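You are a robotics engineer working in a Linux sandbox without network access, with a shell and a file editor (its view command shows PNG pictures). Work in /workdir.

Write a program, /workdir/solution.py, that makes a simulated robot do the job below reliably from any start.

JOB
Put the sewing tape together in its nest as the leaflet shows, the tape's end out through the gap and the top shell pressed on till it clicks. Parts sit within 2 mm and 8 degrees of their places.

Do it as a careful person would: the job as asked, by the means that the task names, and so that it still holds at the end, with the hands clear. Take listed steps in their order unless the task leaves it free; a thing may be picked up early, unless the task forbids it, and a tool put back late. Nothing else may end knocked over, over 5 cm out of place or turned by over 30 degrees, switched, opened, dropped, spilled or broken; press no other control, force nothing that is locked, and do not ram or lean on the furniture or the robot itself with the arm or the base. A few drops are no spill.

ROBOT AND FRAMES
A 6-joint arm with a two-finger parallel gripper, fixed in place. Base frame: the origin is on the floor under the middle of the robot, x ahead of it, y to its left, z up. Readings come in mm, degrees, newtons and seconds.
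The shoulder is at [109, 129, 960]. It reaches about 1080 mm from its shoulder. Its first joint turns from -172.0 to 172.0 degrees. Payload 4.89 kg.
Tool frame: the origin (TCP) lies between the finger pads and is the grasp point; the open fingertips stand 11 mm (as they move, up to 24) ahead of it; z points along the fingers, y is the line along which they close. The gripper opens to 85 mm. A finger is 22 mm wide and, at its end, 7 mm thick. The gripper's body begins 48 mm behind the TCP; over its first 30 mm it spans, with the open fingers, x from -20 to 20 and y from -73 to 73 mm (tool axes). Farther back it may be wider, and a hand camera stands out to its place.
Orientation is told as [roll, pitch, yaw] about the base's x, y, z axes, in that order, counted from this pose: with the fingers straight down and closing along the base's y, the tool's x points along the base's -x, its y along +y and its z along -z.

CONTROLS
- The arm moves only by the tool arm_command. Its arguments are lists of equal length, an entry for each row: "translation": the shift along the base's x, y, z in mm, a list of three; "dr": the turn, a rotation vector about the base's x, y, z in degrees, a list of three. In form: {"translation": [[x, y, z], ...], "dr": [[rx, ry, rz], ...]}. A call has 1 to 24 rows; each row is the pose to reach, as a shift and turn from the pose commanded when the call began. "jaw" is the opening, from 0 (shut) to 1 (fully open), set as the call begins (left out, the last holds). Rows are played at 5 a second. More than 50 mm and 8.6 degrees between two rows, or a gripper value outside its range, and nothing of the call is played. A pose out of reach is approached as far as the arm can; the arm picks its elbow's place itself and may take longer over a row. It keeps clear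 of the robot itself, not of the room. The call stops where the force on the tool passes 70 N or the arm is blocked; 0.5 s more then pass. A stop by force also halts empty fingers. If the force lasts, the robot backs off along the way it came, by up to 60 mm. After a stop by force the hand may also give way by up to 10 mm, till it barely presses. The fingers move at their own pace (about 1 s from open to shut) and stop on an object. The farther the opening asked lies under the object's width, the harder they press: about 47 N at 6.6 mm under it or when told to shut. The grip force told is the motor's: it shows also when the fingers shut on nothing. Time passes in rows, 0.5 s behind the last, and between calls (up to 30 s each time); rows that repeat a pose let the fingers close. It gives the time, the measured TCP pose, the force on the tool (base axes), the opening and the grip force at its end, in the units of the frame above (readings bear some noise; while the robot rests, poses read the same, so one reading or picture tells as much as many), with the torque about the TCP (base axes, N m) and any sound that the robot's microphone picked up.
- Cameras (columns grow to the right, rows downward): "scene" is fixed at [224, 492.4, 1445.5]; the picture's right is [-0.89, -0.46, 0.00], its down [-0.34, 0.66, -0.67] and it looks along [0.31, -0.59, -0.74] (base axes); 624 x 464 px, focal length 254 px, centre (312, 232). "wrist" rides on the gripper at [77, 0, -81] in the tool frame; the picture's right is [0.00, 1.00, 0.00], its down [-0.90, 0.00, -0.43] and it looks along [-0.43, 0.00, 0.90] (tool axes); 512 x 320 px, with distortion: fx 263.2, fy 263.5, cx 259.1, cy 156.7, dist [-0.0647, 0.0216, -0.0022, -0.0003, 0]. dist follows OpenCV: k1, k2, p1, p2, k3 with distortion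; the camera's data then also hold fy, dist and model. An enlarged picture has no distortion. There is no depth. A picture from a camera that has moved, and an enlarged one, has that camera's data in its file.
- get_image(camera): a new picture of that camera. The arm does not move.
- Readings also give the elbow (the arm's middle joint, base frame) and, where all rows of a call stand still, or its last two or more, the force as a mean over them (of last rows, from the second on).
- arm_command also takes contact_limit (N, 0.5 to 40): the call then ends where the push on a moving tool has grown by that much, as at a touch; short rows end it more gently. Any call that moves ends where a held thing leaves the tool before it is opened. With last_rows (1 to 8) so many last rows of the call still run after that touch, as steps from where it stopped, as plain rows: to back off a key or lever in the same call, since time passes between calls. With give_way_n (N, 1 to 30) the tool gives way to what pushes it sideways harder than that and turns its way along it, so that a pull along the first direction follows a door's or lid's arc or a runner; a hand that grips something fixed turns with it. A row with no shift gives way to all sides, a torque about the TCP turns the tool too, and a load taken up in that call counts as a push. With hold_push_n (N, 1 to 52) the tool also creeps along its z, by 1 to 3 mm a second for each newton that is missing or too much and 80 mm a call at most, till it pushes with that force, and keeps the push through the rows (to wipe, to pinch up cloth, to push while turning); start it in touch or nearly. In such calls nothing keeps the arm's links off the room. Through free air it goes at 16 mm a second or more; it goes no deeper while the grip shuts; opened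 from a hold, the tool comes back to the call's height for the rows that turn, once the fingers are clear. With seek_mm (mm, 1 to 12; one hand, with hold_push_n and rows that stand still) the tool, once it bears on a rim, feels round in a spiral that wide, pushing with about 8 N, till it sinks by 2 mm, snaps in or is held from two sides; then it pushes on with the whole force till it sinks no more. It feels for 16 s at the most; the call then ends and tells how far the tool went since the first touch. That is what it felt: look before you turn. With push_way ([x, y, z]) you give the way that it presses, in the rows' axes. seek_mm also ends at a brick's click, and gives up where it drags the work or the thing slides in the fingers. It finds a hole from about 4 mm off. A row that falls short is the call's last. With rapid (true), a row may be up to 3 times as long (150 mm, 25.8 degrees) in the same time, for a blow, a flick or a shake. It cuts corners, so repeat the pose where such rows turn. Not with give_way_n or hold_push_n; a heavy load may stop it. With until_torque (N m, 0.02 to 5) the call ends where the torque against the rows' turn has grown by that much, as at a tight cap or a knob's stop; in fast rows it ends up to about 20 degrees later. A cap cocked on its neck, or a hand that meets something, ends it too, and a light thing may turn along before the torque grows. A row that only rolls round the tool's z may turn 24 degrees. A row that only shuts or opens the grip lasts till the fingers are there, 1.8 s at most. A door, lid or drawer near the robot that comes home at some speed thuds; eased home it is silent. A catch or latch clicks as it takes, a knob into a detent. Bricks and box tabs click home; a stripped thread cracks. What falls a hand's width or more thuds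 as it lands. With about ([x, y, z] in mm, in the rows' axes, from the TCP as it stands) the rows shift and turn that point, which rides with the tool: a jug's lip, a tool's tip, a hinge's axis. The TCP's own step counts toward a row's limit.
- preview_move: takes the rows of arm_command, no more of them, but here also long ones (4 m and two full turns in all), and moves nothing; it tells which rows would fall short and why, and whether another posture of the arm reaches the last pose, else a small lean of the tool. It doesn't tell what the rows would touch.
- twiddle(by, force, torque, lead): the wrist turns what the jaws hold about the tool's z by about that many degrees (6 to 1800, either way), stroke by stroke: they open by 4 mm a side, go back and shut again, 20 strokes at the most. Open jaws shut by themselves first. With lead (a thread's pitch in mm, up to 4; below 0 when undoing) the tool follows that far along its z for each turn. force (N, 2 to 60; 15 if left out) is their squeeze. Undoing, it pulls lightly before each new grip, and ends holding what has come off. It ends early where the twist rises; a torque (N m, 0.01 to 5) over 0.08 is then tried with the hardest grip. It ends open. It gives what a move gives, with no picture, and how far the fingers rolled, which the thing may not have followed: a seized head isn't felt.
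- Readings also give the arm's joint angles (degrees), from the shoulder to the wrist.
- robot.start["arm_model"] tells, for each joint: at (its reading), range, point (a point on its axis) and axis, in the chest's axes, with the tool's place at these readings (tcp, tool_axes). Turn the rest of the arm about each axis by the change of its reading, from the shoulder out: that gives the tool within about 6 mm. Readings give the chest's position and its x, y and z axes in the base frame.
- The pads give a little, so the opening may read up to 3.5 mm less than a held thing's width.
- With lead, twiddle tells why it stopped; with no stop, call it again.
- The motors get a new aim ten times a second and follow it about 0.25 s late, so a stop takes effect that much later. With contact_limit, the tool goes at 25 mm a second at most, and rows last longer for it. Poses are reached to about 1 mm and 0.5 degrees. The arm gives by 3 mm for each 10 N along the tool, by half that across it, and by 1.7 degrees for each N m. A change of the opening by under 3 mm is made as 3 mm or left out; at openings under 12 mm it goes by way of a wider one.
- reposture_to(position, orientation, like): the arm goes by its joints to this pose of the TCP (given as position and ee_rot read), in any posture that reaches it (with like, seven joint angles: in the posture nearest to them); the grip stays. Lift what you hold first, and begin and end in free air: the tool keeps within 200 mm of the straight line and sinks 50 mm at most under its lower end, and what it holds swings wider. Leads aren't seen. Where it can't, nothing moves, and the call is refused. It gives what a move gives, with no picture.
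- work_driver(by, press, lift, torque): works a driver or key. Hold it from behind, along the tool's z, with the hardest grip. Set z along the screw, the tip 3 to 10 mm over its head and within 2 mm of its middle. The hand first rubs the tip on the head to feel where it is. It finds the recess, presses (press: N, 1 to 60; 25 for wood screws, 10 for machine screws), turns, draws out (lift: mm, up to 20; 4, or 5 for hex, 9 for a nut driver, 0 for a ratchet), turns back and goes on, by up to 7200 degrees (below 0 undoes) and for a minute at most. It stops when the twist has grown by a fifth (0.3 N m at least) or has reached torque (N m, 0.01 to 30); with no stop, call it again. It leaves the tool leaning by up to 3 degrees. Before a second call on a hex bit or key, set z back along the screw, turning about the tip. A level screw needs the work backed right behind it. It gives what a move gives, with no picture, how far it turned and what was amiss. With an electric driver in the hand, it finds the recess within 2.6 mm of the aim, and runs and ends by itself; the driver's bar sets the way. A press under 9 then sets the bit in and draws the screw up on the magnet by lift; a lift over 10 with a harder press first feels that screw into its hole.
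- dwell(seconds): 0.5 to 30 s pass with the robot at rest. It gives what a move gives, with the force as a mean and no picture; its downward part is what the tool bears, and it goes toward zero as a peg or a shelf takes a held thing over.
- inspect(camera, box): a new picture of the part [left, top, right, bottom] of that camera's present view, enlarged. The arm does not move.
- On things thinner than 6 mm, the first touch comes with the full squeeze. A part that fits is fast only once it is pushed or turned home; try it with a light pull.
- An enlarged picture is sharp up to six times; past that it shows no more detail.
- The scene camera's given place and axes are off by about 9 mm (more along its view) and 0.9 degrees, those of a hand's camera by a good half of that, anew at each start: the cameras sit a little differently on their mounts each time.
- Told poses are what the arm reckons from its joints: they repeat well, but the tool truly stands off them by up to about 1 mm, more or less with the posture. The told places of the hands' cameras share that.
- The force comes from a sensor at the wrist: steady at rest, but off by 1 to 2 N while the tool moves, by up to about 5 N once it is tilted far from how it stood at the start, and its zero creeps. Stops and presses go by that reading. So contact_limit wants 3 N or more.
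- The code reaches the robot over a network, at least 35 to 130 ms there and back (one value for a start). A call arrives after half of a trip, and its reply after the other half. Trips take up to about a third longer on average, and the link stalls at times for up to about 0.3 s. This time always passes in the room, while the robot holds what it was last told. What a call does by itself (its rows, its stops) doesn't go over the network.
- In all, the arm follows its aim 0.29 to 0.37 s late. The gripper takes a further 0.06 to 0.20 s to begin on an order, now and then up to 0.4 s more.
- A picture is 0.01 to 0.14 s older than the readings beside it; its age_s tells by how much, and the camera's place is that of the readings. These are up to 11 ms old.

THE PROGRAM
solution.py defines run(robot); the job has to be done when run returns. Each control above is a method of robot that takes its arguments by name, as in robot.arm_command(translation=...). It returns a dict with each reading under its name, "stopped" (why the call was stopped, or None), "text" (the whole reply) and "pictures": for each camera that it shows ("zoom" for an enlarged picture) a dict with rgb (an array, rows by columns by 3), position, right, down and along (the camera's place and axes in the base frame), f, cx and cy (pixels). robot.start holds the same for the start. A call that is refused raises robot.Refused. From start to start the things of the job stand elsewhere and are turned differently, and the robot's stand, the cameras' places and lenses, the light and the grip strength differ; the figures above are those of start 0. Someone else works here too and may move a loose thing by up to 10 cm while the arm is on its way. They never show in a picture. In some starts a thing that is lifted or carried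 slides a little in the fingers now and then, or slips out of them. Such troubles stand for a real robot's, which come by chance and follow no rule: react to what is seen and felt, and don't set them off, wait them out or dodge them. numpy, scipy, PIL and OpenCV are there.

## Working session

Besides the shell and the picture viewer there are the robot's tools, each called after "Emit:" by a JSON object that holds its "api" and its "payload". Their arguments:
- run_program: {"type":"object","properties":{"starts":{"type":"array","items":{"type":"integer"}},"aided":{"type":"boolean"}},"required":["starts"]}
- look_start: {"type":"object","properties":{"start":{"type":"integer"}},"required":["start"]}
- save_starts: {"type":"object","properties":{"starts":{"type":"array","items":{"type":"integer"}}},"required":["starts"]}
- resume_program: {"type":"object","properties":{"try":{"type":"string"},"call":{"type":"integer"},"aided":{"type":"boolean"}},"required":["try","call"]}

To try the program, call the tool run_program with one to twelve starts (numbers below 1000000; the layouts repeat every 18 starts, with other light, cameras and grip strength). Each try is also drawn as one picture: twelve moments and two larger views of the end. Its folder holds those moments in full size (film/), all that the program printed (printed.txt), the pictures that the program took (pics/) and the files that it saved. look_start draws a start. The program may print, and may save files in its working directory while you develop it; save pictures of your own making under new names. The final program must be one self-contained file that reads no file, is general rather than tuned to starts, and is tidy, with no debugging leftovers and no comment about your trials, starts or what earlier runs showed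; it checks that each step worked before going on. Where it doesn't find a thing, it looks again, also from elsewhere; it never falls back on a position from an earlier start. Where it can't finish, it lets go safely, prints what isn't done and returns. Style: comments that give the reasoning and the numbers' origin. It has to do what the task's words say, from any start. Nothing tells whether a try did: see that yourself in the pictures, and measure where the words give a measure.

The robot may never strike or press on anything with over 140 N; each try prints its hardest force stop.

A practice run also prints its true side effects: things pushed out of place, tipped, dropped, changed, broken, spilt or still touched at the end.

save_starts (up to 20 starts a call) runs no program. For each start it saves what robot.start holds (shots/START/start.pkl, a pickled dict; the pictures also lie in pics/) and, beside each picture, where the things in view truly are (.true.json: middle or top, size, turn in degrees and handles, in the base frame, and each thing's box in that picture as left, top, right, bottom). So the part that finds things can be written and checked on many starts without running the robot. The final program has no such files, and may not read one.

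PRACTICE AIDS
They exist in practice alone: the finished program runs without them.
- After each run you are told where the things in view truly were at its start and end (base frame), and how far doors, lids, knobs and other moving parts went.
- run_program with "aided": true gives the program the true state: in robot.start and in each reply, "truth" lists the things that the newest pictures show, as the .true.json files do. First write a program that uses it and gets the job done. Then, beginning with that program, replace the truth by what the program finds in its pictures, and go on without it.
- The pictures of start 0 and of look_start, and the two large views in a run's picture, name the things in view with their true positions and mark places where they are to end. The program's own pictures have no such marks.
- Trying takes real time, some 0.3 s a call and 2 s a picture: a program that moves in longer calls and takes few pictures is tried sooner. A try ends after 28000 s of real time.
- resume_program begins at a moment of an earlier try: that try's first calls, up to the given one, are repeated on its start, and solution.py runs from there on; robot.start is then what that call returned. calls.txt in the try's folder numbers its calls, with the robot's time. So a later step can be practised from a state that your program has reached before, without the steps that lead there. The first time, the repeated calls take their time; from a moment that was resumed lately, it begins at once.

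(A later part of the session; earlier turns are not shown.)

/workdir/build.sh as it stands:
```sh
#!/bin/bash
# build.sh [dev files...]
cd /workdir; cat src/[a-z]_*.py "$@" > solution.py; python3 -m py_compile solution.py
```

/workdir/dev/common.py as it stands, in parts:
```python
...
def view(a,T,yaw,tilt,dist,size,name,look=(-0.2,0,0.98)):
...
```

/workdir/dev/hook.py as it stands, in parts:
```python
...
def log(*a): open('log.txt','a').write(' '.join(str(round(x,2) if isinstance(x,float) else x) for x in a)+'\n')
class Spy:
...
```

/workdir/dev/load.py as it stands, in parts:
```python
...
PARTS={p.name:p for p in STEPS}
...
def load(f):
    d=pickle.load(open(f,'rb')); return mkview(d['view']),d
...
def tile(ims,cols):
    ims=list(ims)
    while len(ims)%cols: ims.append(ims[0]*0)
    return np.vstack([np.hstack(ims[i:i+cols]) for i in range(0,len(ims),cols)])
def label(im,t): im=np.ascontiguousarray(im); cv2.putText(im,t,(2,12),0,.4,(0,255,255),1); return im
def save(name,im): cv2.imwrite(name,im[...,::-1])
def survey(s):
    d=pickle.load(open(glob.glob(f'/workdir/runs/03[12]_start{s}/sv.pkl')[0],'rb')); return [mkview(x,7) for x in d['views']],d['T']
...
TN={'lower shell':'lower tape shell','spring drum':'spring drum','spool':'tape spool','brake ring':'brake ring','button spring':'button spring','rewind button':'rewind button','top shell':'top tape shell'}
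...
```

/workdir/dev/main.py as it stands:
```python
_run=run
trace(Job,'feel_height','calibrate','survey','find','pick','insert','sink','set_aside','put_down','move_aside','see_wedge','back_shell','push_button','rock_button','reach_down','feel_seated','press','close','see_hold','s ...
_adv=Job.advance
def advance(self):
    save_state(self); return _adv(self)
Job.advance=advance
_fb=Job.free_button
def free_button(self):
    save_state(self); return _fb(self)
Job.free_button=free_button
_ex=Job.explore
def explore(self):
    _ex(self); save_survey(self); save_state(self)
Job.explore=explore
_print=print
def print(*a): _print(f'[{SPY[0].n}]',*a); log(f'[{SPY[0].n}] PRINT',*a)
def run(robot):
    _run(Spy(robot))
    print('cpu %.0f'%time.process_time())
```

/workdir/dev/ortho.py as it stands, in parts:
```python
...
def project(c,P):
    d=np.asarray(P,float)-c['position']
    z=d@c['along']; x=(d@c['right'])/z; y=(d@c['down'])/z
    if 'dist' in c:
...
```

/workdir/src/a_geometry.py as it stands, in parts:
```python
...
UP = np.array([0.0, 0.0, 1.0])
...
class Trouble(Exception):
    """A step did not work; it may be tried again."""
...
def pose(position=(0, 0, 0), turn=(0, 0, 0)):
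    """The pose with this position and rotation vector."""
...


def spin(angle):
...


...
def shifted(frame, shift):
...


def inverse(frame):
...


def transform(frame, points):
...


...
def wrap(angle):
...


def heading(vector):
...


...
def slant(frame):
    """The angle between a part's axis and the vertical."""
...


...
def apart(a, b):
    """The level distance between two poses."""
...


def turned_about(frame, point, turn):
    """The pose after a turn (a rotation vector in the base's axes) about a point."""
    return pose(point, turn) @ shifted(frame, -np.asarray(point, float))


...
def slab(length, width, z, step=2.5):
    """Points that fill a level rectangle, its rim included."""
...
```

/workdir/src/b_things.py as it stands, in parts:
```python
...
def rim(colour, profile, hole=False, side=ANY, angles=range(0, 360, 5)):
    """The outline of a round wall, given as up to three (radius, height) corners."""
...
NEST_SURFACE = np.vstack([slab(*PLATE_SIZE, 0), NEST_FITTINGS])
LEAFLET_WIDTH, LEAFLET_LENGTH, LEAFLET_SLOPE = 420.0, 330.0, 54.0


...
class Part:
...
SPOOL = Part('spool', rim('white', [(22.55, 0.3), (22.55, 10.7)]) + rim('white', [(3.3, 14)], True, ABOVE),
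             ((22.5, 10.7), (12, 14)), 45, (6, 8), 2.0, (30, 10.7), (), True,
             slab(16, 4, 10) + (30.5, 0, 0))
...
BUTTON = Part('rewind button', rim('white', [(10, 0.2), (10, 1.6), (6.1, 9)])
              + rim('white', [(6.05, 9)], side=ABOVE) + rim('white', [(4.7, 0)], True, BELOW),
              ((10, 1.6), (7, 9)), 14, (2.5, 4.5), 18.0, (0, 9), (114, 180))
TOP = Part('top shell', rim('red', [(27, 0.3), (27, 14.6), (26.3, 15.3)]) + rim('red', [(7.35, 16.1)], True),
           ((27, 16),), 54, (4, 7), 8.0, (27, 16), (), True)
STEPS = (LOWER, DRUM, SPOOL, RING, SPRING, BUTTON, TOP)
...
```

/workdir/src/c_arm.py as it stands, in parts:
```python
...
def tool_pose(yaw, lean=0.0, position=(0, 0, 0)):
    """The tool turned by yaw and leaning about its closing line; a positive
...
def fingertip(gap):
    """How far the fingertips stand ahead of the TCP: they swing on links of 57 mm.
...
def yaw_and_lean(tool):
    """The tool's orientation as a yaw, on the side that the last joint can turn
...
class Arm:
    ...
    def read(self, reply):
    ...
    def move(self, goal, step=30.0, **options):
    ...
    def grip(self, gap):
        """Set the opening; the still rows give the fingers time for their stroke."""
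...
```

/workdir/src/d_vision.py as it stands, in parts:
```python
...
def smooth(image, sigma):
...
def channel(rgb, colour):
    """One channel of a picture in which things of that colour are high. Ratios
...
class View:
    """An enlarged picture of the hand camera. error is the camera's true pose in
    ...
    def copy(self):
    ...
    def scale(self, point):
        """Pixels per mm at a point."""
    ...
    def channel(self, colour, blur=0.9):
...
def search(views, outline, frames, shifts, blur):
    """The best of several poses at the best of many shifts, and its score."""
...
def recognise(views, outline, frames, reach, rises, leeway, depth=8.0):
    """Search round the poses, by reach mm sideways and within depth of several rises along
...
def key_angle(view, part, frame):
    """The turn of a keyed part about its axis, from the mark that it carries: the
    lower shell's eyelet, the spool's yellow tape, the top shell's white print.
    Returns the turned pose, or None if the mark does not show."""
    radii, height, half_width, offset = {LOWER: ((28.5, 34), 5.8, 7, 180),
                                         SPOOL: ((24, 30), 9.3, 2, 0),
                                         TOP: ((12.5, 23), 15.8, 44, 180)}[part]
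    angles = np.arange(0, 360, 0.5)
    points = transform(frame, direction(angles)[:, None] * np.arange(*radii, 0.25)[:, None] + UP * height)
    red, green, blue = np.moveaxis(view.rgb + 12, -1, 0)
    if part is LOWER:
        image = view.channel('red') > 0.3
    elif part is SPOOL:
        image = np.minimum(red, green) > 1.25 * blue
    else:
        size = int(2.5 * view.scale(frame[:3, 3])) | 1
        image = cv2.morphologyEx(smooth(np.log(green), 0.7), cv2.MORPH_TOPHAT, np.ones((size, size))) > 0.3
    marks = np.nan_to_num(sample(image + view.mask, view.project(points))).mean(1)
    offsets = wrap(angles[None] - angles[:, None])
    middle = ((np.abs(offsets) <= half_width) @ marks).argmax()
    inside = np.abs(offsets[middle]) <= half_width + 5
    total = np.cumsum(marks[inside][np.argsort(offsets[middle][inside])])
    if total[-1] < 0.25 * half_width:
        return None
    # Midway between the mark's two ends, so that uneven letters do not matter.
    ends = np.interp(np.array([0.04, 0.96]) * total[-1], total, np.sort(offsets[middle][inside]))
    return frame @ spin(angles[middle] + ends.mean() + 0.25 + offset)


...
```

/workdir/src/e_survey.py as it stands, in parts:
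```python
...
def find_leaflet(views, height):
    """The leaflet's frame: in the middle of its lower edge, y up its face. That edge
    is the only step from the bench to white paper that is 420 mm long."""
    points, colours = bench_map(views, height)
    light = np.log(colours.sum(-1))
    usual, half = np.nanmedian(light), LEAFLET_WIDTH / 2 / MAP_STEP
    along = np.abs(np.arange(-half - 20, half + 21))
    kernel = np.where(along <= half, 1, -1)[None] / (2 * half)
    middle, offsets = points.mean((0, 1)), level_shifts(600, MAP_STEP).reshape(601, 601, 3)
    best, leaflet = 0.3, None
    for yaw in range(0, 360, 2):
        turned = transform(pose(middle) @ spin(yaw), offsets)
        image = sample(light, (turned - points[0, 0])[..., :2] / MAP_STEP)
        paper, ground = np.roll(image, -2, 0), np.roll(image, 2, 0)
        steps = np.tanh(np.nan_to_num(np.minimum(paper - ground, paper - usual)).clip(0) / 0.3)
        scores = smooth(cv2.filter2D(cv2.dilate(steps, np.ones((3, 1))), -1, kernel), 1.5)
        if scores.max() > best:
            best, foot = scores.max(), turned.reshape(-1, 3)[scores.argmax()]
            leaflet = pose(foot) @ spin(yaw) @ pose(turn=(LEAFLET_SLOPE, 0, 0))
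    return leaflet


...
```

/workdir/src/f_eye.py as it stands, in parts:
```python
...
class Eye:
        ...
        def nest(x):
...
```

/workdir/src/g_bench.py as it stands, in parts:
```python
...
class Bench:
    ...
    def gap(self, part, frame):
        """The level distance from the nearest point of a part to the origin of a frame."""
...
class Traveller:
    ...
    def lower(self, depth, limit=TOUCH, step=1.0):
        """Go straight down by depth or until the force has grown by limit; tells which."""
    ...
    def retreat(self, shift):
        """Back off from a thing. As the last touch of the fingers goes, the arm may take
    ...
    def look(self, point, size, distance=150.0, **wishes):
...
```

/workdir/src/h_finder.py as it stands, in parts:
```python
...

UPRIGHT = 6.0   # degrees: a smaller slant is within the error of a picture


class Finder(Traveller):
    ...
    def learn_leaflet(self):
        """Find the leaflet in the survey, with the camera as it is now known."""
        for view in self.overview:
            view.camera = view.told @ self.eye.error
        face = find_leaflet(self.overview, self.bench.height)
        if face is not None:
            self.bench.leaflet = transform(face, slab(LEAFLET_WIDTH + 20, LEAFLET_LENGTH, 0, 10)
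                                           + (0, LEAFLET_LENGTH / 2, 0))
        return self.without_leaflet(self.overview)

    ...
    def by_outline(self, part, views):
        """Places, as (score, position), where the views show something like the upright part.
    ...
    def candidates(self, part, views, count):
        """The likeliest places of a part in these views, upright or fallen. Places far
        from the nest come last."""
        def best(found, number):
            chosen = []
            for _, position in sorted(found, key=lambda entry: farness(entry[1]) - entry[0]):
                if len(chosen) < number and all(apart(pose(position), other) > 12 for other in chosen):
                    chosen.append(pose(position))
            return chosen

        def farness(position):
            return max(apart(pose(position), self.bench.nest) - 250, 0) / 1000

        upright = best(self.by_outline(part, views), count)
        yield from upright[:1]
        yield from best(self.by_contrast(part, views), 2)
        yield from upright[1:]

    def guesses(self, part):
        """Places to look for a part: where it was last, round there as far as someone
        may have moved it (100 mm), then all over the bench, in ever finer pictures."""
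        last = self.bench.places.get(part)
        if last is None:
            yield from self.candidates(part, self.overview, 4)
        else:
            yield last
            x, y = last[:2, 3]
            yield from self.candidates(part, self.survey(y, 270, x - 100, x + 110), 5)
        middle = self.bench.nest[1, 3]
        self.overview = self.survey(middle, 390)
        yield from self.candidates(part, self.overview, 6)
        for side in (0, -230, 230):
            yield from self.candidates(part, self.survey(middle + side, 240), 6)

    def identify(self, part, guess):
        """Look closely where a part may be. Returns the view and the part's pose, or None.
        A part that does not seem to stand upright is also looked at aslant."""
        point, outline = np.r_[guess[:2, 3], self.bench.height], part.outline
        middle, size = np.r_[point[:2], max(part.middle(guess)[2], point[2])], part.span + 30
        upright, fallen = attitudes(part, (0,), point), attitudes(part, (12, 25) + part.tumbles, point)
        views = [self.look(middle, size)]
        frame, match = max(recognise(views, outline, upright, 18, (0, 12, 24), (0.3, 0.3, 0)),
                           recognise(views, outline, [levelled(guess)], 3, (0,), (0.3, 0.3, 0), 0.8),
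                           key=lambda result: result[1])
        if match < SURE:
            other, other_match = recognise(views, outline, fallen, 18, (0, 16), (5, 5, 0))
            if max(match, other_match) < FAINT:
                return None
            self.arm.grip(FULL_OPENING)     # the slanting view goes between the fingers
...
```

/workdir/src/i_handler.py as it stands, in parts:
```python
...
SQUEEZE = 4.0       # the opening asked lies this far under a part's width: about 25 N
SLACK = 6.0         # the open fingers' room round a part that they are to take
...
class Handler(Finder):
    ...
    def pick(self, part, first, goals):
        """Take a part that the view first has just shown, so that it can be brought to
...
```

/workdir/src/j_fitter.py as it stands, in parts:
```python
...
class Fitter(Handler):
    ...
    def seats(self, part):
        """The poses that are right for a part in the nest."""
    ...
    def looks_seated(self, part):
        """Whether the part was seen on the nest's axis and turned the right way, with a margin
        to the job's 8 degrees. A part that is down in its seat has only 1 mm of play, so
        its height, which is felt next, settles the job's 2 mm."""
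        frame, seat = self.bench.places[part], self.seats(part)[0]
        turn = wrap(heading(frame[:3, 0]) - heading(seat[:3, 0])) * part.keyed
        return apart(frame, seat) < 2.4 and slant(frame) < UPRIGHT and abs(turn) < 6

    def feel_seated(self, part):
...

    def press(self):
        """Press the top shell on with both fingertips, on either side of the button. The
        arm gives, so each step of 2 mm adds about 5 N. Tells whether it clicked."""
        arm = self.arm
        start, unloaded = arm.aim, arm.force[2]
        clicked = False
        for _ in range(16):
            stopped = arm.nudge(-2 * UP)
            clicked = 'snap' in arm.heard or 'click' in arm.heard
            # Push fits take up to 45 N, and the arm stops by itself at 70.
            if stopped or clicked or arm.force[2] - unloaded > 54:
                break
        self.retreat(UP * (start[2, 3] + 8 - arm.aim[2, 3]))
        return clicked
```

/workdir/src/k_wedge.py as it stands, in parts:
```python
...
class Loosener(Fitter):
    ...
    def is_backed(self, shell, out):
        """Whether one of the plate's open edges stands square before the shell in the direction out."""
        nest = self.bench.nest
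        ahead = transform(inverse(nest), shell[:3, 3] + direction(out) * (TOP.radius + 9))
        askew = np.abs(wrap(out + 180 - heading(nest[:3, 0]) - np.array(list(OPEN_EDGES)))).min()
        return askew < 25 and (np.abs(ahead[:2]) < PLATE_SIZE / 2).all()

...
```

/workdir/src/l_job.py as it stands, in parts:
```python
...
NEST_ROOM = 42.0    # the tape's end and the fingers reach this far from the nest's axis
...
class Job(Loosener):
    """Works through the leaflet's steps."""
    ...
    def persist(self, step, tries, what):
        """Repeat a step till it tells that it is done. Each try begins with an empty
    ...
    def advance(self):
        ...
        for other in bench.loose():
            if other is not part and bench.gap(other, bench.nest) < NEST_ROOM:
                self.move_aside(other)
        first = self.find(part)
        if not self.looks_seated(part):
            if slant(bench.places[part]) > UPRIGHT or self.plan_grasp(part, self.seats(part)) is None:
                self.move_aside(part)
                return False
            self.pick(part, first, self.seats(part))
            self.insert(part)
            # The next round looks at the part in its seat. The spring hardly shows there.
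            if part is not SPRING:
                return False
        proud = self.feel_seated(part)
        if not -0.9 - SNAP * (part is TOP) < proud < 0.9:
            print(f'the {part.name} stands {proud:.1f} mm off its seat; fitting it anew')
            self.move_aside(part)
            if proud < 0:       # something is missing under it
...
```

```bash
cd /workdir && cat > dev/margins.py <<'E'
import sys,re,glob,collections
S=collections.defaultdict(list); B=collections.defaultdict(list)
for r in sys.argv[1:]:
  for d in sorted(glob.glob(f'/workdir/runs/{r}*')):
    L=open(d+'/log.txt').read().split('\n'); innest=None; cur=None
    for l in L:
        m=re.match(r'\[(\d+)\] (.*)',l)
        if not m: continue
        t=m.group(2)
        if t.startswith('> insert'): innest=t[9:]
        if t.startswith('> pick'): innest=None
        if t.startswith('> find'):
            cur=[]; (S if t[7:]==innest else B)[t[7:]].append((d[-11:],cur))
        elif t[0]=='#' and ' rec' in t and cur is not None: cur.append(float(re.search(r'match (\S+)',t).group(1)))
        elif t.startswith('> ') and not t.startswith('> survey'): cur=None
for nm,D in (('NEST',S),('BENCH',B)):
  for p,v in D.items():
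    print(nm,p,' '.join('%.2f'%x for x in sorted(max(c[:2]) for _,c in v if c))[:230])
    print('    two views:',[(d[2:].replace('_start',':'),c[2:5]) for d,c in v if len(c)>2 and max(c[:2])>0.38][:12])
E
python3 dev/margins.py 039 043 044 052 055; python3 dev/sum.py 055
```

```text
NEST lower shell 0.02 0.32 0.58 0.69 0.71 0.71 0.72 0.74 0.75 0.76 0.81 0.81 0.81 0.82 0.82 0.83 0.85 0.85 0.85 0.85 0.86 0.86 0.86 0.86 0.88 0.88 0.88 0.88 0.88 0.89 0.89 0.89 0.90 0.92 0.92
    two views: [('52:1', [0.9, 0.1, 0.9])]
NEST spring drum 0.02 0.72 0.74 0.78 0.78 0.78 0.79 0.79 0.81 0.82 0.92 0.92 0.93 0.94 0.96 0.96 0.96 0.96 0.97 0.99 1.00 1.00 1.00 1.00 1.00 1.00 1.00
    two views: []
NEST spool 0.17 0.22 0.58 0.64 0.85 0.89 0.89 0.90 0.90 0.90 0.92 0.92 0.92 0.93 0.94 0.94 0.95 0.97 0.97 0.97 0.97 0.98 0.98 0.98 0.99 0.99 0.99 0.99 1.00 1.00
    two views: [('43:9', [0.97, 0.58, 0.63]), ('43:9', [0.95, 0.46, 0.48])]
NEST brake ring 0.00 0.76 0.81 0.81 0.82 0.83 0.85 0.85 0.85 0.86 0.87 0.87 0.88 0.88 0.88 0.89 0.89 0.90 0.90 0.90 0.91 0.92 0.92 0.92 0.92 0.92 0.94 0.95
    two views: []
NEST rewind button 0.77 0.78 0.79 0.80 0.80 0.80 0.81 0.82 0.82 0.83 0.83 0.83 0.84 0.84 0.84 0.84 0.85 0.85 0.85 0.86 0.87 0.88 0.90 0.90 0.99
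    two views: []
NEST top shell 0.10 0.64 0.67 0.69 0.69 0.71 0.71 0.73 0.74 0.74 0.74 0.74 0.75 0.75 0.76 0.76 0.78 0.78 0.78 0.78 0.78 0.80 0.80 0.81 0.83 0.83 0.83 0.84 0.85 0.85 0.85 0.85 0.86 0.88 0.88 0.88 0.88 0.89 0.89 0.90 0.91 0.91 0.92 0.92 0.92 0.93 
    two views: [('2:13', [0.74, 0.7, 0.72]), ('5:52', [0.77, 0.6, 0.6])]
BENCH top shell 0.00 0.85 0.86 0.90 0.91 0.91 0.93 0.94 0.94 0.94 0.94 0.94 0.94 0.94 0.94 0.94 0.94 0.95 0.95 0.95 0.95 0.95 0.95 0.95 0.95 0.96 0.96 0.96 0.96 0.96 0.96 0.96 0.96 0.96 0.96 0.97 0.97 0.97 0.97 0.97 0.97 0.97 0.97 0.98 0.98 0.98 
    two views: []
BENCH lower shell 0.02 0.83 0.88 0.88 0.88 0.89 0.89 0.89 0.89 0.89 0.89 0.89 0.89 0.89 0.89 0.89 0.89 0.89 0.89 0.89 0.90 0.90 0.90 0.90 0.90 0.90 0.90 0.90 0.90 0.90 0.90 0.90 0.90 0.90 0.90 0.90 0.90 0.92 0.92 0.92 0.92 0.92 0.92 0.92 0.92 0.92 
    two views: []
BENCH spring drum 0.00 0.79 0.79 0.79 0.81 0.81 0.81 0.81 0.81 0.81 0.81 0.82 0.82 0.83 0.85 0.86 0.88 0.92 0.94 0.99 0.99 0.99 0.99 1.00 1.00 1.00 1.00 1.00 1.00 1.00 1.00 1.00 1.00 1.00 1.00 1.00 1.00 1.00 1.00 1.00 1.00 1.00 1.00 1.00 1.00 1.00 
    two views: []
BENCH spool 0.00 0.87 0.88 0.90 0.90 0.92 0.92 0.93 0.93 0.93 0.93 0.93 0.93 0.93 0.94 0.94 0.94 0.95 0.95 0.95 0.95 0.96 0.96 0.96 0.97 0.97 0.97 0.97 0.97 0.97 0.97 0.97 0.97 0.97 0.97 0.98 0.98 0.98 0.98 0.98 0.98 0.98 0.98 0.99 0.99 0.99 
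    two views: []
BENCH brake ring 0.70 0.71 0.77 0.79 0.81 0.81 0.83 0.84 0.85 0.85 0.85 0.85 0.85 0.85 0.85 0.86 0.86 0.86 0.87 0.87 0.87 0.88 0.88 0.88 0.88 0.88 0.88 0.89 0.89 0.89 0.89 0.90 0.90 0.90 0.90 0.90 0.90 0.90 0.90 0.90 0.90 0.90 0.90 0.90 0.92 0.92 
    two views: []
BENCH button spring 0.00 0.02 0.78 0.79 0.80 0.80 0.96 0.97 1.00 1.00 1.00 1.00 1.00 1.00 1.00 1.00 1.00 1.00 1.00 1.00 1.00 1.00 1.00 1.00 1.00 1.00 1.00 1.00 1.00 1.00 1.00 1.00 1.00 1.00 1.00 1.00 1.00 1.00 1.00 1.00 1.00 1.00 1.00 1.00 1.00 1.00 
    two views: []
BENCH rewind button 0.07 0.13 0.40 0.43 0.44 0.45 0.45 0.45 0.45 0.46 0.47 0.47 0.47 0.47 0.47 0.48 0.48 0.48 0.48 0.49 0.49 0.49 0.49 0.49 0.49 0.49 0.50 0.51 0.51 0.51 0.51 0.51 0.51 0.51 0.51 0.51 0.51 0.51 0.51 0.51 0.51 0.52 0.52 0.53 0.53 0.53 
    two views: [('39:3', [0.91, 0.42, 0.5]), ('39:3', [0.9, 0.46, 0.29]), ('39:3', [0.92, 0.3, 0.82]), ('39:3', [0.93, 0.32, 0.81]), ('39:3', [0.93, 0.28, 0.79]), ('39:3', [0.9, 0.28, 0.82]), ('39:3', [0.91, 0.3, 0.72]), ('39:3', [0.89, 0.28, 0.76]), ('39:3', [0.9, 0.29, 0.82]), ('39:3', [0.89, 0.28, 0.76]), ('39:3', [0.9, 0.3, 0.88]), ('39:3', [0.9, 0.33, 0.81])]
055_start49 SURVEY <88 back_shell> cf0.81 dz0.29 <109 push_button> <148 push_button> <185 push_button> <216 rock_button> cf0.63 dz-0.0 <255 set_aside> cf0.81 dz0.22 
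  271  shell: hold0.98 hold0.95 st0.95 in proud0.1 cf0.96 dz0.15 
  299 g drum: hold1.00 hold0.98 st0.85 st0.83 in proud0.15 cf0.99 dz0.31 
  329 spool: hold0.85 hold0.86 st0.88 st0.71 in proud0.14 cf0.76 dz0.0 
  357 e ring: hold0.88 hold0.89 st0.85 st0.55 in proud0.05 cf0.69 dz-0.03 
  385 spring: hold0.81 hold0.72 st0.89 st0.69 in proud-0.1 cf0.75 dz0.13 
  410 button: hold0.69 hold0.78 st0.83 in proud-0.1 cf0.85 dz0.19 
  439  shell: hold0.82 hold0.83 st0.92 st0.60 in proud0.13 click proud-1.07 [471 The sewing tape is put together and its top shell is pressed]
055_start52 SURVEY cf0.86 dz0.64 
  97  shell: hold0.93 hold0.94 st0.94 x x x x x in proud0.06 cf0.96 dz0.18 
  145 g drum: hold1.00 hold1.00 st0.89 st0.90 in proud0.2 cf0.99 dz0.29 
  174 spool: [175 the spool slipped out of the fingers] SURVEY cf0.85 dz-0.01 
  211 spool: hold0.83 hold0.84 st0.90 st0.71 in proud0.33 cf0.73 dz-0.0 
  239 e ring: hold1.00 hold1.00 st0.89 st0.66 in proud0.26 cf0.74 dz0.23 
  267 spring: hold0.70 hold0.68 st0.92 st0.74 in proud0.05 cf0.74 dz0.18 
  292 button: hold0.78 hold0.79 st0.92 in proud0.15 cf0.64 dz0.54 
  320  shell: hold0.85 hold0.87 st0.90 st0.77 in proud0.32 click proud-1.08 [351 The sewing tape is put together and its top shell is pressed]
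```

```bash
cd /workdir && cat > dev/t_leaf.py <<'E'


def run(robot):
    s = Spy(robot); job = Job(s)
    job.explore()
    L = job.bench.leaflet
    print('leaflet model', L.mean(0), L.min(0), L.max(0)); print(s.T['sewing tape leaflet'])
    job.arm.grip(85)
    _tr = job.travel
    def travel(goal):
        _tr(goal)
        o = s.get_image(camera='scene')
        t = s.T['sewing tape leaflet']
        print(job.arm.tool[:3, 3], yaw_and_lean(job.arm.tool), 'leaflet', t['centre'], t['yaw'], t['tilt'], 'F', job.arm.force, s.dwell(seconds=0.5)['elbow'])
    job.travel = travel
    job.look(np.array([770., 180, 730]), 100)
    job.survey(500, 240)
E
./build.sh dev/hook.py dev/main.py dev/t_leaf.py
```

```text
(no output)
```

Emit:
{"api": "run_program", "payload": {"starts": [52], "aided": true}}

```text
start 52: the program ran to its end; ended at 160 s after 141 calls; force stops 0; side effects: none; picture: runs/056_start52/film.png
truly, at the start (base frame, mm): lower tape shell middle [595.0, 101.0, 740.0], turned -142.0 degrees; spring drum middle [703.0, 361.0, 734.0], turned -151.0 degrees; tape spool middle [493.0, 263.0, 737.0], turned 160.0 degrees; brake ring middle [894.0, 264.0, 751.0], turned -4.0 degrees; rewind button middle [791.0, 360.0, 735.0], turned 169.0 degrees; top tape shell middle [687.0, 140.0, 738.0], turned -8.0 degrees; sewing tape leaflet middle [689.0, 538.0, 863.0], turned 8.0 degrees
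truly, at the end (base frame, mm): lower tape shell middle [595.0, 101.0, 740.0], turned -142.0 degrees; tape spool middle [493.0, 263.0, 737.0], turned 160.0 degrees; brake ring middle [894.0, 264.0, 751.0], turned -4.0 degrees; top tape shell middle [687.0, 140.0, 738.0], turned -8.0 degrees; sewing tape leaflet middle [837.0, 566.0, 863.0], turned 3.0 degrees; press ram middle [1127.0, 327.0, 797.0], turned 0.0 degrees; small parts board middle [867.0, 238.0, 741.0], turned -4.0 degrees; clamp knob middle [1183.0, 327.0, 763.0], turned 0.0 degrees; eyelet die middle [1127.0, 265.0, 754.0], turned 0.0 degrees; tooling rack middle [1155.0, 265.0, 752.0], turned 0.0 degrees; stop screw middle [1183.0, 265.0, 759.0], turned 0.0 degrees; return spring middle [1155.0, 205.0, 755.0], turned 0.0 degrees
truly, parts that move: door lever turns from 0 (shut) to 40 (open) degrees: -0 at the start, -0 to -0 on the way, -0 at the end; light switch rocker turns from -7 (shut) to 7 (open) degrees: 7 at the start, 7 to 7 on the way, 7 at the end
[62] leaflet model [692.79 541.49 863.52] [461.43 414.84 730.03] [924.14 668.15 997.  ]
[62] {'name': 'sewing tape leaflet', 'centre': [689.0, 538.0, 863.0], 'size': [420.0, 193.0, 265.0], 'yaw': 8.0, 'tilt': 0, 'foot_top_z': [730.0, 995.0]}
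[66] [826.4 178.7 792.9] [-0.68 -0.2  11.7   0.  ] leaflet [689.0, 538.0, 863.0] 8.0 0 F [0.5 1.1 0.5] [417.8, 27.1, 1188.2]
[72] [373.3 494.8 883.3] [186.17   0.3   11.5    0.  ] leaflet [688.0, 538.0, 863.0] 8.0 0 F [ 0.7 -0.9  0.2] [152.1, 111.2, 1360.0]
[81] [432.4 491.9 870.9] [186.08   0.1   22.    -0.  ] leaflet [688.0, 538.0, 863.0] 8.0 0 F [-0.4 -0.5  0.3] [176.9, 130.0, 1346.9]
[90] [584.5 498.7 926.7] [185.9  -0.2   0.   -0. ] leaflet [801.0, 553.0, 863.0] 4.0 0 F [ 0.7 -0.1  1.2] [261.0, 138.1, 1308.1]
[99] [631.8 494.3 918.9] [186.09   0.1   11.4   -0.  ] leaflet [834.0, 555.0, 863.0] 4.0 0 F [ 0.6 -1.1  0.9] [268.0, 140.0, 1303.2]
[108] [717.  494.9 918.8] [186.08   0.2   11.4   -0.  ] leaflet [834.0, 555.0, 863.0] 4.0 0 F [ 0.  -1.4  1.1] [319.0, 151.9, 1260.9]
[117] [802.7 493.6 884.3] [186.1   0.   11.3  -0. ] leaflet [836.0, 562.0, 863.0] 3.0 0 F [ 0.  -2.5  2.3] [379.0, 164.0, 1187.9]
[126] [862.  491.6 870.9] [185.74  -0.19  22.     0.  ] leaflet [837.0, 566.0, 863.0] 3.0 0 F [ 0.5 -2.1  0.6] [398.1, 165.9, 1158.1]
[135] [909.6 488.2 885.4] [185.87   0.09  32.9    0.  ] leaflet [837.0, 566.0, 863.0] 3.0 0 F [ 0.2 -1.6 -0.7] [409.0, 167.1, 1136.0]
```

```bash
cd /workdir && ls runs/056_start52/pics | grep png | tr '\n' ' '; cat > /tmp/w/leaf.py <<'E'
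exec(open('/workdir/dev/load.py').read())
ims=[]
for n in sys.argv[1:]:
    f=glob.glob(f'/workdir/runs/056_start52/pics/{n}*.png')[0]; d=json.load(open(f[:-4]+'.json')); d['rgb']=cv2.imread(f)[...,::-1]
    v=View(d,np.eye(4)); im=np.ascontiguousarray(d['rgb'])
    foot=pose((689,538,730))@spin(8)@pose((0,-96.5,0))
    for slope,c in ((54,(255,0,0)),(62,(0,255,0)),(70,(255,255,0))):
        L=265/np.sin(np.radians(slope)); F=foot@pose(turn=(slope,0,0))
        P=np.vstack([np.linspace(a,b,60) for a,b in (((-210,0,0),(-210,L,0)),((-210,L,0),(210,L,0)),((210,L,0),(210,0,0)),((210,0,0),(-210,0,0)))])
        P=transform(F,P); P=P[transform(inverse(v.camera),P)[:,2]>20]
        for u in v.project(P): cv2.circle(im,tuple(np.round(u).astype(int)),1,c,-1)
    ims.append(label(cv2.resize(im,(640,440)),n))
save('/workdir/pics/v1.png',tile(ims,2))
E
```

```text
000_scene.png 000_wrist.png 004_zoom.png 006_zoom.png 008_zoom.png 012_zoom.png 014_zoom.png 016_zoom.png 020_zoom.png 022_zoom.png 024_zoom.png 028_zoom.png 030_zoom.png 032_zoom.png 036_zoom.png 038_zoom.png 040_zoom.png 044_zoom.png 046_zoom.png 048_zoom.png 052_zoom.png 056_zoom.png 060_zoom.png 063_zoom.png 079_scene.png 082_zoom.png 086_scene.png 089_zoom.png 091_zoom.png 093_zoom.png 096_scene.png 099_zoom.png 101_zoom.png 103_zoom.png 106_scene.png 109_zoom.png 111_zoom.png 113_zoom.png 115_scene.png 118_zoom.png 120_zoom.png 122_zoom.png 124_scene.png 127_zoom.png 129_zoom.png 131_zoom.png 133_scene.png 136_zoom.png 138_zoom.png 140_zoom.png 142_scene.png 145_zoom.png 147_zoom.png 149_zoom.png 151_scene.png 154_zoom.png 156_zoom.png 158_zoom.png 
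```

```bash
cd /workdir && python3 /tmp/w/leaf.py 000_scene 089 093 099 103 012
```

```text
(no output)
```

View /workdir/pics/v1.png

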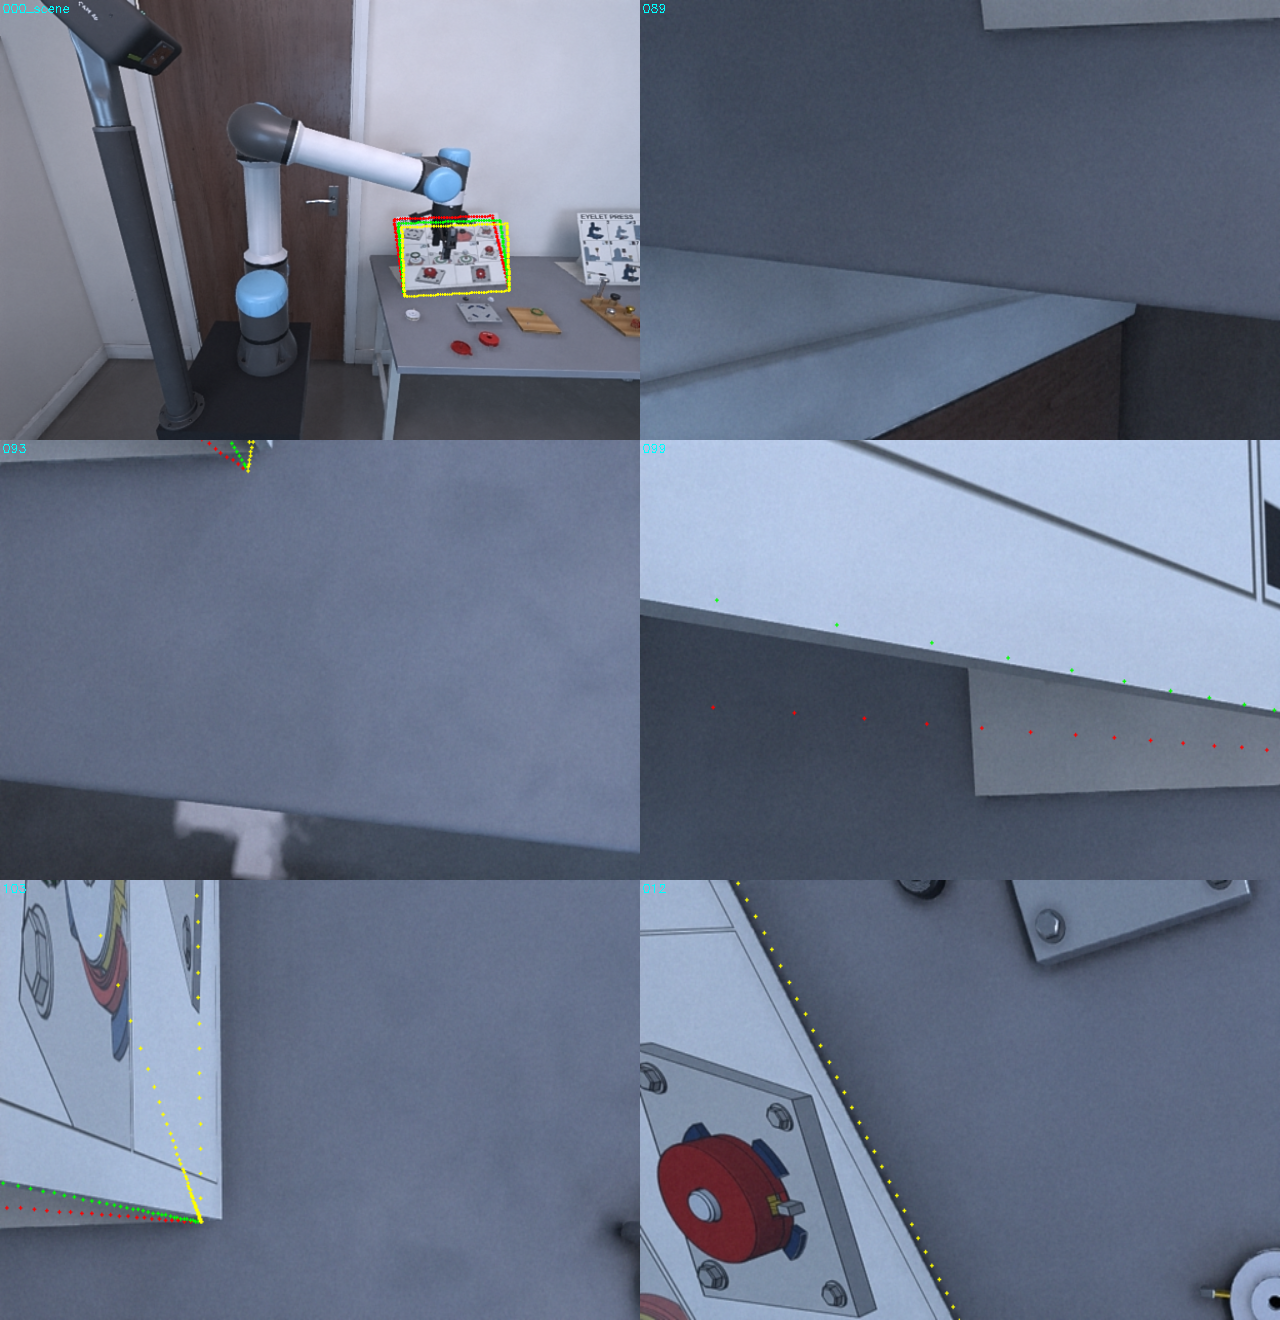

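```bash
cd /workdir && cat > /tmp/w/sp.py <<'E'
exec(open('/workdir/dev/load.py').read())
import re
for r in sys.argv[1:]:
  for d in sorted(glob.glob(f'/workdir/runs/{r}*')):
    out=[];prev=0
    for f in sorted(glob.glob(d+'/state_*.pkl'),key=lambda f:int(re.search(r'state_(\d+)',f).group(1))):
        s=pickle.load(open(f,'rb')); b=s['bench']; n=len(b['seated']); T=s['T']
        if n!=prev and n in (1,3):
            p=b['seated'][-1]; out.append('| %s seen %.1f true %s'%(p[:5],wrap(heading(b['places'][p][:3,0])-heading(b['nest'][:3,0])),T[TN[p]]['yaw']))
        elif n>=3: out.append('%d:%g'%(n,T['tape spool']['yaw']))
        prev=n
    print(d[-11:],'nest %.1f'%(heading(b['nest'][:3,0])+90),*out)
E
python3 /tmp/w/sp.py 039 044 052 055; wc -l runs/054_start49/calls.txt
```

```text
/039_start0 nest 0.3 | lower seen 0.0 true 0.0 | spool seen 0.5 true 1.0 3:1 4:1 5:0 5:0 6:0 6:0
039_start11 nest 0.5 | lower seen 0.0 true 0.0 | spool seen -0.8 true -1.0 3:-1 3:0 4:0 5:0 5:0 5:0 6:0 6:1
/039_start2 nest -0.3 | lower seen -0.1 true 0.0 | spool seen 0.6 true 1.0 3:1 4:1 5:1 5:1 6:1 6:1 6:-1
/039_start3 nest 0.0 | lower seen -0.1 true 0.0 | spool seen -0.2 true 0.0 3:0 4:0 5:0 5:0 5:0 5:0 5:0 5:0 5:0 5:0 5:0 5:0 5:0 5:0 5:0 5:0 5:0 5:0 5:0 5:0 5:0 5:0 5:0 5:0 5:0 5:0 5:0 5:0 5:0 5:0 5:0 5:0 5:0 5:0 5:0 5:0 5:0 5:0 5:0 5:0 5:0 5:0 5:0 5:0 5:0 5:0 5:0 5:0 5:0 5:0 5:0 5:0 5:0
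/039_start4 nest 0.3 | lower seen -0.0 true 0.0 | spool seen -3.8 true -4.0 3:-4 4:-4 5:-4 5:-4 6:-4 6:-3
/039_start6 nest 0.2 | lower seen 0.2 true 0.0 | spool seen -1.2 true -1.0 3:-1 4:-1 5:-1 5:-1 6:-1 6:-1
044_start10 nest -0.1 | lower seen -0.2 true 0.0 | spool seen 0.4 true 1.0 3:1 3:1 4:1 5:1 5:1 6:1 6:1
044_start12 nest -0.2 | lower seen 0.4 true 1.0 | spool seen 0.5 true 0.0 3:0 4:0 5:0 5:0 6:0 6:0
/044_start3 nest 0.4 | lower seen -0.3 true 0.0 | spool seen 0.2 true 0.0 3:0 4:0 5:0 5:0 5:0 6:0 6:0
/044_start5 nest 0.2 | lower seen 0.1 true 0.0 | spool seen -0.6 true 0.0 3:0 4:0 5:0 5:0 5:0 6:0 6:0 6:1
/044_start8 nest 0.6 | lower seen 0.0 true 0.0 | spool seen 0.7 true 1.0 3:1 4:1 5:1 5:1 6:1 6:2
/044_start9 nest 0.1 | lower seen -0.2 true 0.0 | spool seen 0.1 true 0.0 3:0 4:0 5:0 5:0 6:0 6:0
/052_start1 nest 0.2 | lower seen 0.2 true 0.0 | spool seen -0.3 true 0.0 3:0 3:1 4:1 5:0 5:0 6:0 6:1
052_start13 nest -0.2 | lower seen -0.2 true 0.0 | spool seen 0.8 true 1.0 3:1 4:1 5:1 5:1 6:1 6:1
052_start14 nest 0.0 | lower seen 0.0 true 0.0 | spool seen 0.8 true 1.0 3:1 4:1 5:1 5:1 6:1 6:1
052_start15 nest -0.8 | lower seen 0.1 true 0.0 | spool seen -1.0 true -1.0 3:-1 4:-1 5:-1 5:-1 5:-1 6:-1 6:-2
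052_start16 nest 0.4 | lower seen 0.1 true 0.0 | spool seen -0.5 true 0.0 3:0 4:1 5:1 5:1 6:1 6:1
052_start17 nest 0.3 | lower seen -0.4 true 0.0 | spool seen -1.0 true -1.0 3:-1 4:-2 5:-2 5:-2 6:-2 6:-1
052_start20 nest 0.5 | lower seen 0.1 true 0.0 | spool seen 0.8 true 1.0 3:1 4:1 5:1 5:1 6:1 6:2
/052_start7 nest 0.3 | lower seen -0.1 true 0.0 | spool seen 1.0 true 1.0 3:1 4:1 5:1 5:1 6:1 6:1
055_start49 nest -0.0 | lower seen 0.3 true 0.0 | spool seen 0.6 true 1.0 3:1 4:1 5:1 5:1 6:1 6:1
055_start52 nest -0.4 | lower seen -0.0 true 0.0 | spool seen -0.5 true 0.0 3:0 4:0 5:0 5:0 6:0 6:0
483 runs/054_start49/calls.txt
```

```bash
cd /workdir && python3 - <<'E'
def sub(f, a, b):
    p='src/'+f; s=open(p).read(); assert s.count(a)==1,(f,a,s.count(a)); open(p,'w').write(s.replace(a,b))

sub('b_things.py','''LEAFLET_WIDTH, LEAFLET_LENGTH, LEAFLET_SLOPE = 420.0, 330.0, 54.0
''','''
# The leaflet is an A3 sheet that leans back on a light stand. Its frame lies in the middle
# of its lower edge, y up its face. The hand keeps off it by a margin for the survey's error.
LEAFLET_WIDTH, LEAFLET_LENGTH, LEAFLET_SLOPE = 420.0, 297.0, 63.0
LEAFLET_FACE = slab(LEAFLET_WIDTH + 24, LEAFLET_LENGTH + 16, 6, 10) + (0, LEAFLET_LENGTH / 2 + 4, 0)
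''')
sub('b_things.py','''TOP = Part('top shell', rim('red', [(27, 0.3), (27, 14.6), (26.3, 15.3)]) + rim('red', [(7.35, 16.1)], True),
''','''TOP_WALL = rim('red', [(27, 0.3), (27, 14.6), (26.3, 15.3)])
TOP = Part('top shell', TOP_WALL + rim('red', [(7.35, 16.1)], True),
''')
sub('e_survey.py','''    """The leaflet's frame: in the middle of its lower edge, y up its face. That edge
    is the only step from the bench to white paper that is 420 mm long."""''','''    """The leaflet's pose, or None. Its lower edge is the only step from the bench to
    white paper that is 420 mm long."""''')
sub('h_finder.py','''            self.bench.leaflet = transform(face, slab(LEAFLET_WIDTH + 20, LEAFLET_LENGTH, 0, 10)
                                           + (0, LEAFLET_LENGTH / 2, 0))
''','''            self.bench.leaflet = transform(face, LEAFLET_FACE)
''')
sub('h_finder.py','''UPRIGHT = 6.0   # degrees: a smaller slant is within the error of a picture
''','''UPRIGHT = 6.0       # degrees: a smaller slant is within the error of a picture
WORK_AREA = 400.0   # round the nest; farther off stand other jobs' things, which are not surveyed
''')
sub('h_finder.py','''            chosen = []
            for _, position in sorted(found, key=lambda entry: farness(entry[1]) - entry[0]):
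                if len(chosen) < number and all(apart(pose(position), other) > 12 for other in chosen):
                    chosen.append(pose(position))
            return chosen

        def farness(position):
            return max(apart(pose(position), self.bench.nest) - 250, 0) / 1000
''','''            places = [(score, pose(position)) for score, position in found]
            ranked = [(max(apart(place, nest) - 250, 0) / 1000 - score, place)
                      for score, place in places if apart(place, nest) < WORK_AREA]
            chosen = []
            for _, place in sorted(ranked, key=first_item):
                if len(chosen) < number and all(apart(place, other) > 12 for other in chosen):
                    chosen.append(place)
            return chosen
''')
sub('h_finder.py','''        upright = best(self.by_outline(part, views), count)
''','''        nest = self.bench.nest
        upright = best(self.by_outline(part, views), count)
''')
sub('h_finder.py','for side in (0, -230, 230):','for side in (0, -230, 100):     # the leaflet stands on the left')
sub('h_finder.py','''        point, outline = np.r_[guess[:2, 3], self.bench.height], part.outline
''','''        point, outline = np.r_[guess[:2, 3], self.bench.height], part.outline
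        if part is TOP and BUTTON in self.bench.seated and apart(guess, self.bench.nest) < TOP.radius:
            outline = TOP_WALL      # the button fills its hole there; its print still tells it
''')
sub('d_vision.py','''        size = int(2.5 * view.scale(frame[:3, 3])) | 1
        image = cv2.morphologyEx(smooth(np.log(green), 0.7), cv2.MORPH_TOPHAT, np.ones((size, size))) > 0.3
''','''        # Bright strokes, under 2.5 mm wide, on a red ground.
        wider = np.ones((int(2.5 * view.scale(frame[:3, 3])) | 1,) * 2)
        image = ((cv2.morphologyEx(smooth(np.log(green), 0.7), cv2.MORPH_TOPHAT, wider) > 0.3)
                 & (cv2.morphologyEx(channel(view.rgb, 'red'), cv2.MORPH_CLOSE, wider) > 0.2))
''')
sub('j_fitter.py','''        frame, seat = self.bench.places[part], self.seats(part)[0]
        turn = wrap(heading(frame[:3, 0]) - heading(seat[:3, 0])) * part.keyed
        return apart(frame, seat) < 2.4 and slant(frame) < UPRIGHT and abs(turn) < 6
''','''        frame, nest = self.bench.places[part], self.bench.nest
        turn = turn_between(nest, frame) * part.keyed
        return apart(frame, nest) < 2.4 and slant(frame) < UPRIGHT and abs(turn) < 6
''')
sub('a_geometry.py','''def turned_about(''','''def turn_between(a, b):
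    """The turn about the vertical that leads from one pose to another."""
    return wrap(heading(b[:3, 0]) - heading(a[:3, 0]))


def turned_about(''')
sub('j_fitter.py','''    def press(self):
''','''    def centre_tape(self):
        """Tell whether the tape's end is in the middle of the gap; if not, turn the spool in
        its seat. The limit leaves room for the top shell to drag it by a few degrees."""
        arm, seat = self.arm, self.seats(SPOOL)[0]
        frame = key_angle(self.look(seat[:3, 3], SPOOL.span), SPOOL, seat)
        if frame is None:
            raise Trouble('the tape\\'s end does not show')
        turn = turn_between(frame, seat)
        if abs(turn) < 3:
            return True
        # The fingers take the spool on both sides of the tape, above the lower shell's lip.
        grasp = tool_pose(0, 0, UP * (SPOOL.tips[-1] + fingertip(SPOOL.width)))
        tools = [frame @ spin(angle) @ grasp for angle in (0, 180, 30, 210, -30, 150)]
        tool = next(filter(approachable, tools), tools[0])
        arm.grip(SPOOL.width + SLACK)
        self.travel(shifted(tool, UP * 24))
        self.lower(24, step=1.5)
        arm.grip(SPOOL.width - SQUEEZE)
        arm.move(turned_about(arm.aim, seat[:3, 3], UP * turn))
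        arm.grip(SPOOL.width + SLACK)
        self.retreat(UP * 24)
        return False

    def press(self):
''')
sub('l_job.py','''            self.pick(part, first, self.seats(part))
''','''            if part is TOP and bench.gap(TOP, bench.nest) > NEST_ROOM:
                self.persist(self.centre_tape, 6, 'bringing the tape\\'s end into the gap')
            self.pick(part, first, self.seats(part))
''')
E
cat > /tmp/w/top.py <<'E'
exec(open('/workdir/dev/load.py').read())
# print angle and wall-only match on saved views
import re
res={'nest':[],'bench':[],'open':[]}
for d in sorted(glob.glob('/workdir/runs/04[34]*')+glob.glob('/workdir/runs/05[25]*')+glob.glob('/workdir/runs/039*')):
    L=open(d+'/log.txt').read()
    for m in re.finditer(r'#(\d+) rec1 top shell \[(.*?)\] yaw -?0.0 slant \S+ match (\S+)',L):
        if float(m.group(3))<0.55: continue
        v,x=load(f'{d}/n{int(m.group(1)):03d}.pkl')
        if x['views']: continue
        F=x['frame']; innest=F[2,3]>741
        sh=x['share']
        if innest: F,sh=recognise([v],TOP_WALL,[F],3,(0,),(0.3,0.3,0),0.8)
        k=key_angle(v,TOP,F)
        res['nest' if innest else 'bench'].append((sh,np.nan if k is None else wrap(heading(k[:3,0])+90-x['truth']['yaw'])))
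    for m in re.finditer(r'#(\d+) rec1 (brake ring|spool|lower shell) \[(.*?)\] yaw -?0.0 slant \S+ match (\S+)',L):
        v,x=load(f'{d}/n{int(m.group(1)):03d}.pkl'); F=x['frame'].copy()
        if x['share']<.6: continue
        F[2,3]+=8-PARTS[m.group(2)].seat
        res['open'].append((0,key_angle(v,TOP,F) is not None))
for k,a in res.items():
    a=np.array(a,float); print(k,len(a),'match',np.sort(a[:,0])[:6],'angle',np.isnan(a[:,1]).sum(),np.nanmin(a[:,1]),np.nanmean(a[:,1]),np.nanmax(a[:,1]))
E
python3 /tmp/w/top.py
```

```text
nest 46 match [0.83 0.89 0.89 0.9  0.9  0.9 ] angle 0 -1.4389311828516043 0.013442841943127287 0.7543288963374835
bench 101 match [0.85 0.86 0.9  0.9  0.91 0.93] angle 0 -1.2762247529553576 -0.013499551339486182 3.314118842550215
open 284 match [0. 0. 0. 0. 0. 0.] angle 0 0.0 0.0 0.0
```

```bash
cd /workdir && python3 - <<'E'
import re
def sub(f, a, b):
    p='src/'+f; s=open(p).read(); assert s.count(a)==1,(f,a,s.count(a)); open(p,'w').write(s.replace(a,b))
s=open('src/j_fitter.py').read()
a=s.index('    def centre_tape'); b=s.index('    def press')
s=s[:a]+'''    def turn_spool(self, frame):
        """Turn the seated spool from this pose to the right one. The fingers take it on
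        both sides of the tape, above the lower shell's lip."""
        arm = self.arm
        grasp = tool_pose(0, 0, UP * (SPOOL.tips[-1] + fingertip(SPOOL.width)))
        tools = [frame @ spin(angle) @ grasp for angle in (0, 180, 30, 210, -30, 150)]
        arm.grip(SPOOL.width + SLACK)
        self.travel(shifted(next(filter(approachable, tools), tools[0]), UP * 24))
        self.lower(24, step=1.5)
        arm.grip(SPOOL.width - SQUEEZE)
        arm.move(turned_about(arm.aim, frame[:3, 3], UP * turn_between(frame, self.bench.nest)))
        arm.grip(SPOOL.width + SLACK)
        self.retreat(UP * 24)

    def centre_tape(self):
        """See to it that the tape's end is in the middle of the gap. Of the job's 8 degrees,
        at least 2 are left for the top shell to drag it by."""
        seat = self.seats(SPOOL)[0]
        for limit, distance in ((3, 150), (3, 150), (4, 190), (5, 130), (6, 170)):
            frame = key_angle(self.look(seat[:3, 3], SPOOL.span, distance), SPOOL, seat)
            if frame is None:
                continue
            if abs(turn_between(seat, frame)) < limit:
                return
            self.turn_spool(frame)
        raise Trouble('the tape\\'s end is not seen in the gap')

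'''+s[b:]
open('src/j_fitter.py','w').write(s)
sub('l_job.py','''self.persist(self.centre_tape, 6, 'bringing the tape\\'s end into the gap')''','self.centre_tape()')
E
cat > dev/t_second.py <<'E'


SURE = 1.01
_ins = Job.insert
def insert(self, part):
    if part is SPOOL:
        self.hold = self.hold @ spin(4.7 * (1 if self.bench.nest[0, 3] > 750 else -1))
    return _ins(self, part)
Job.insert = insert
_ts = Job.turn_spool
def turn_spool(self, frame):
    print('turn spool', turn_between(self.bench.nest, frame)); _ts(self, frame)
Job.turn_spool = turn_spool
FAIR = 0.39
E
./build.sh dev/hook.py dev/main.py dev/t_second.py
```

```text
(no output)
```

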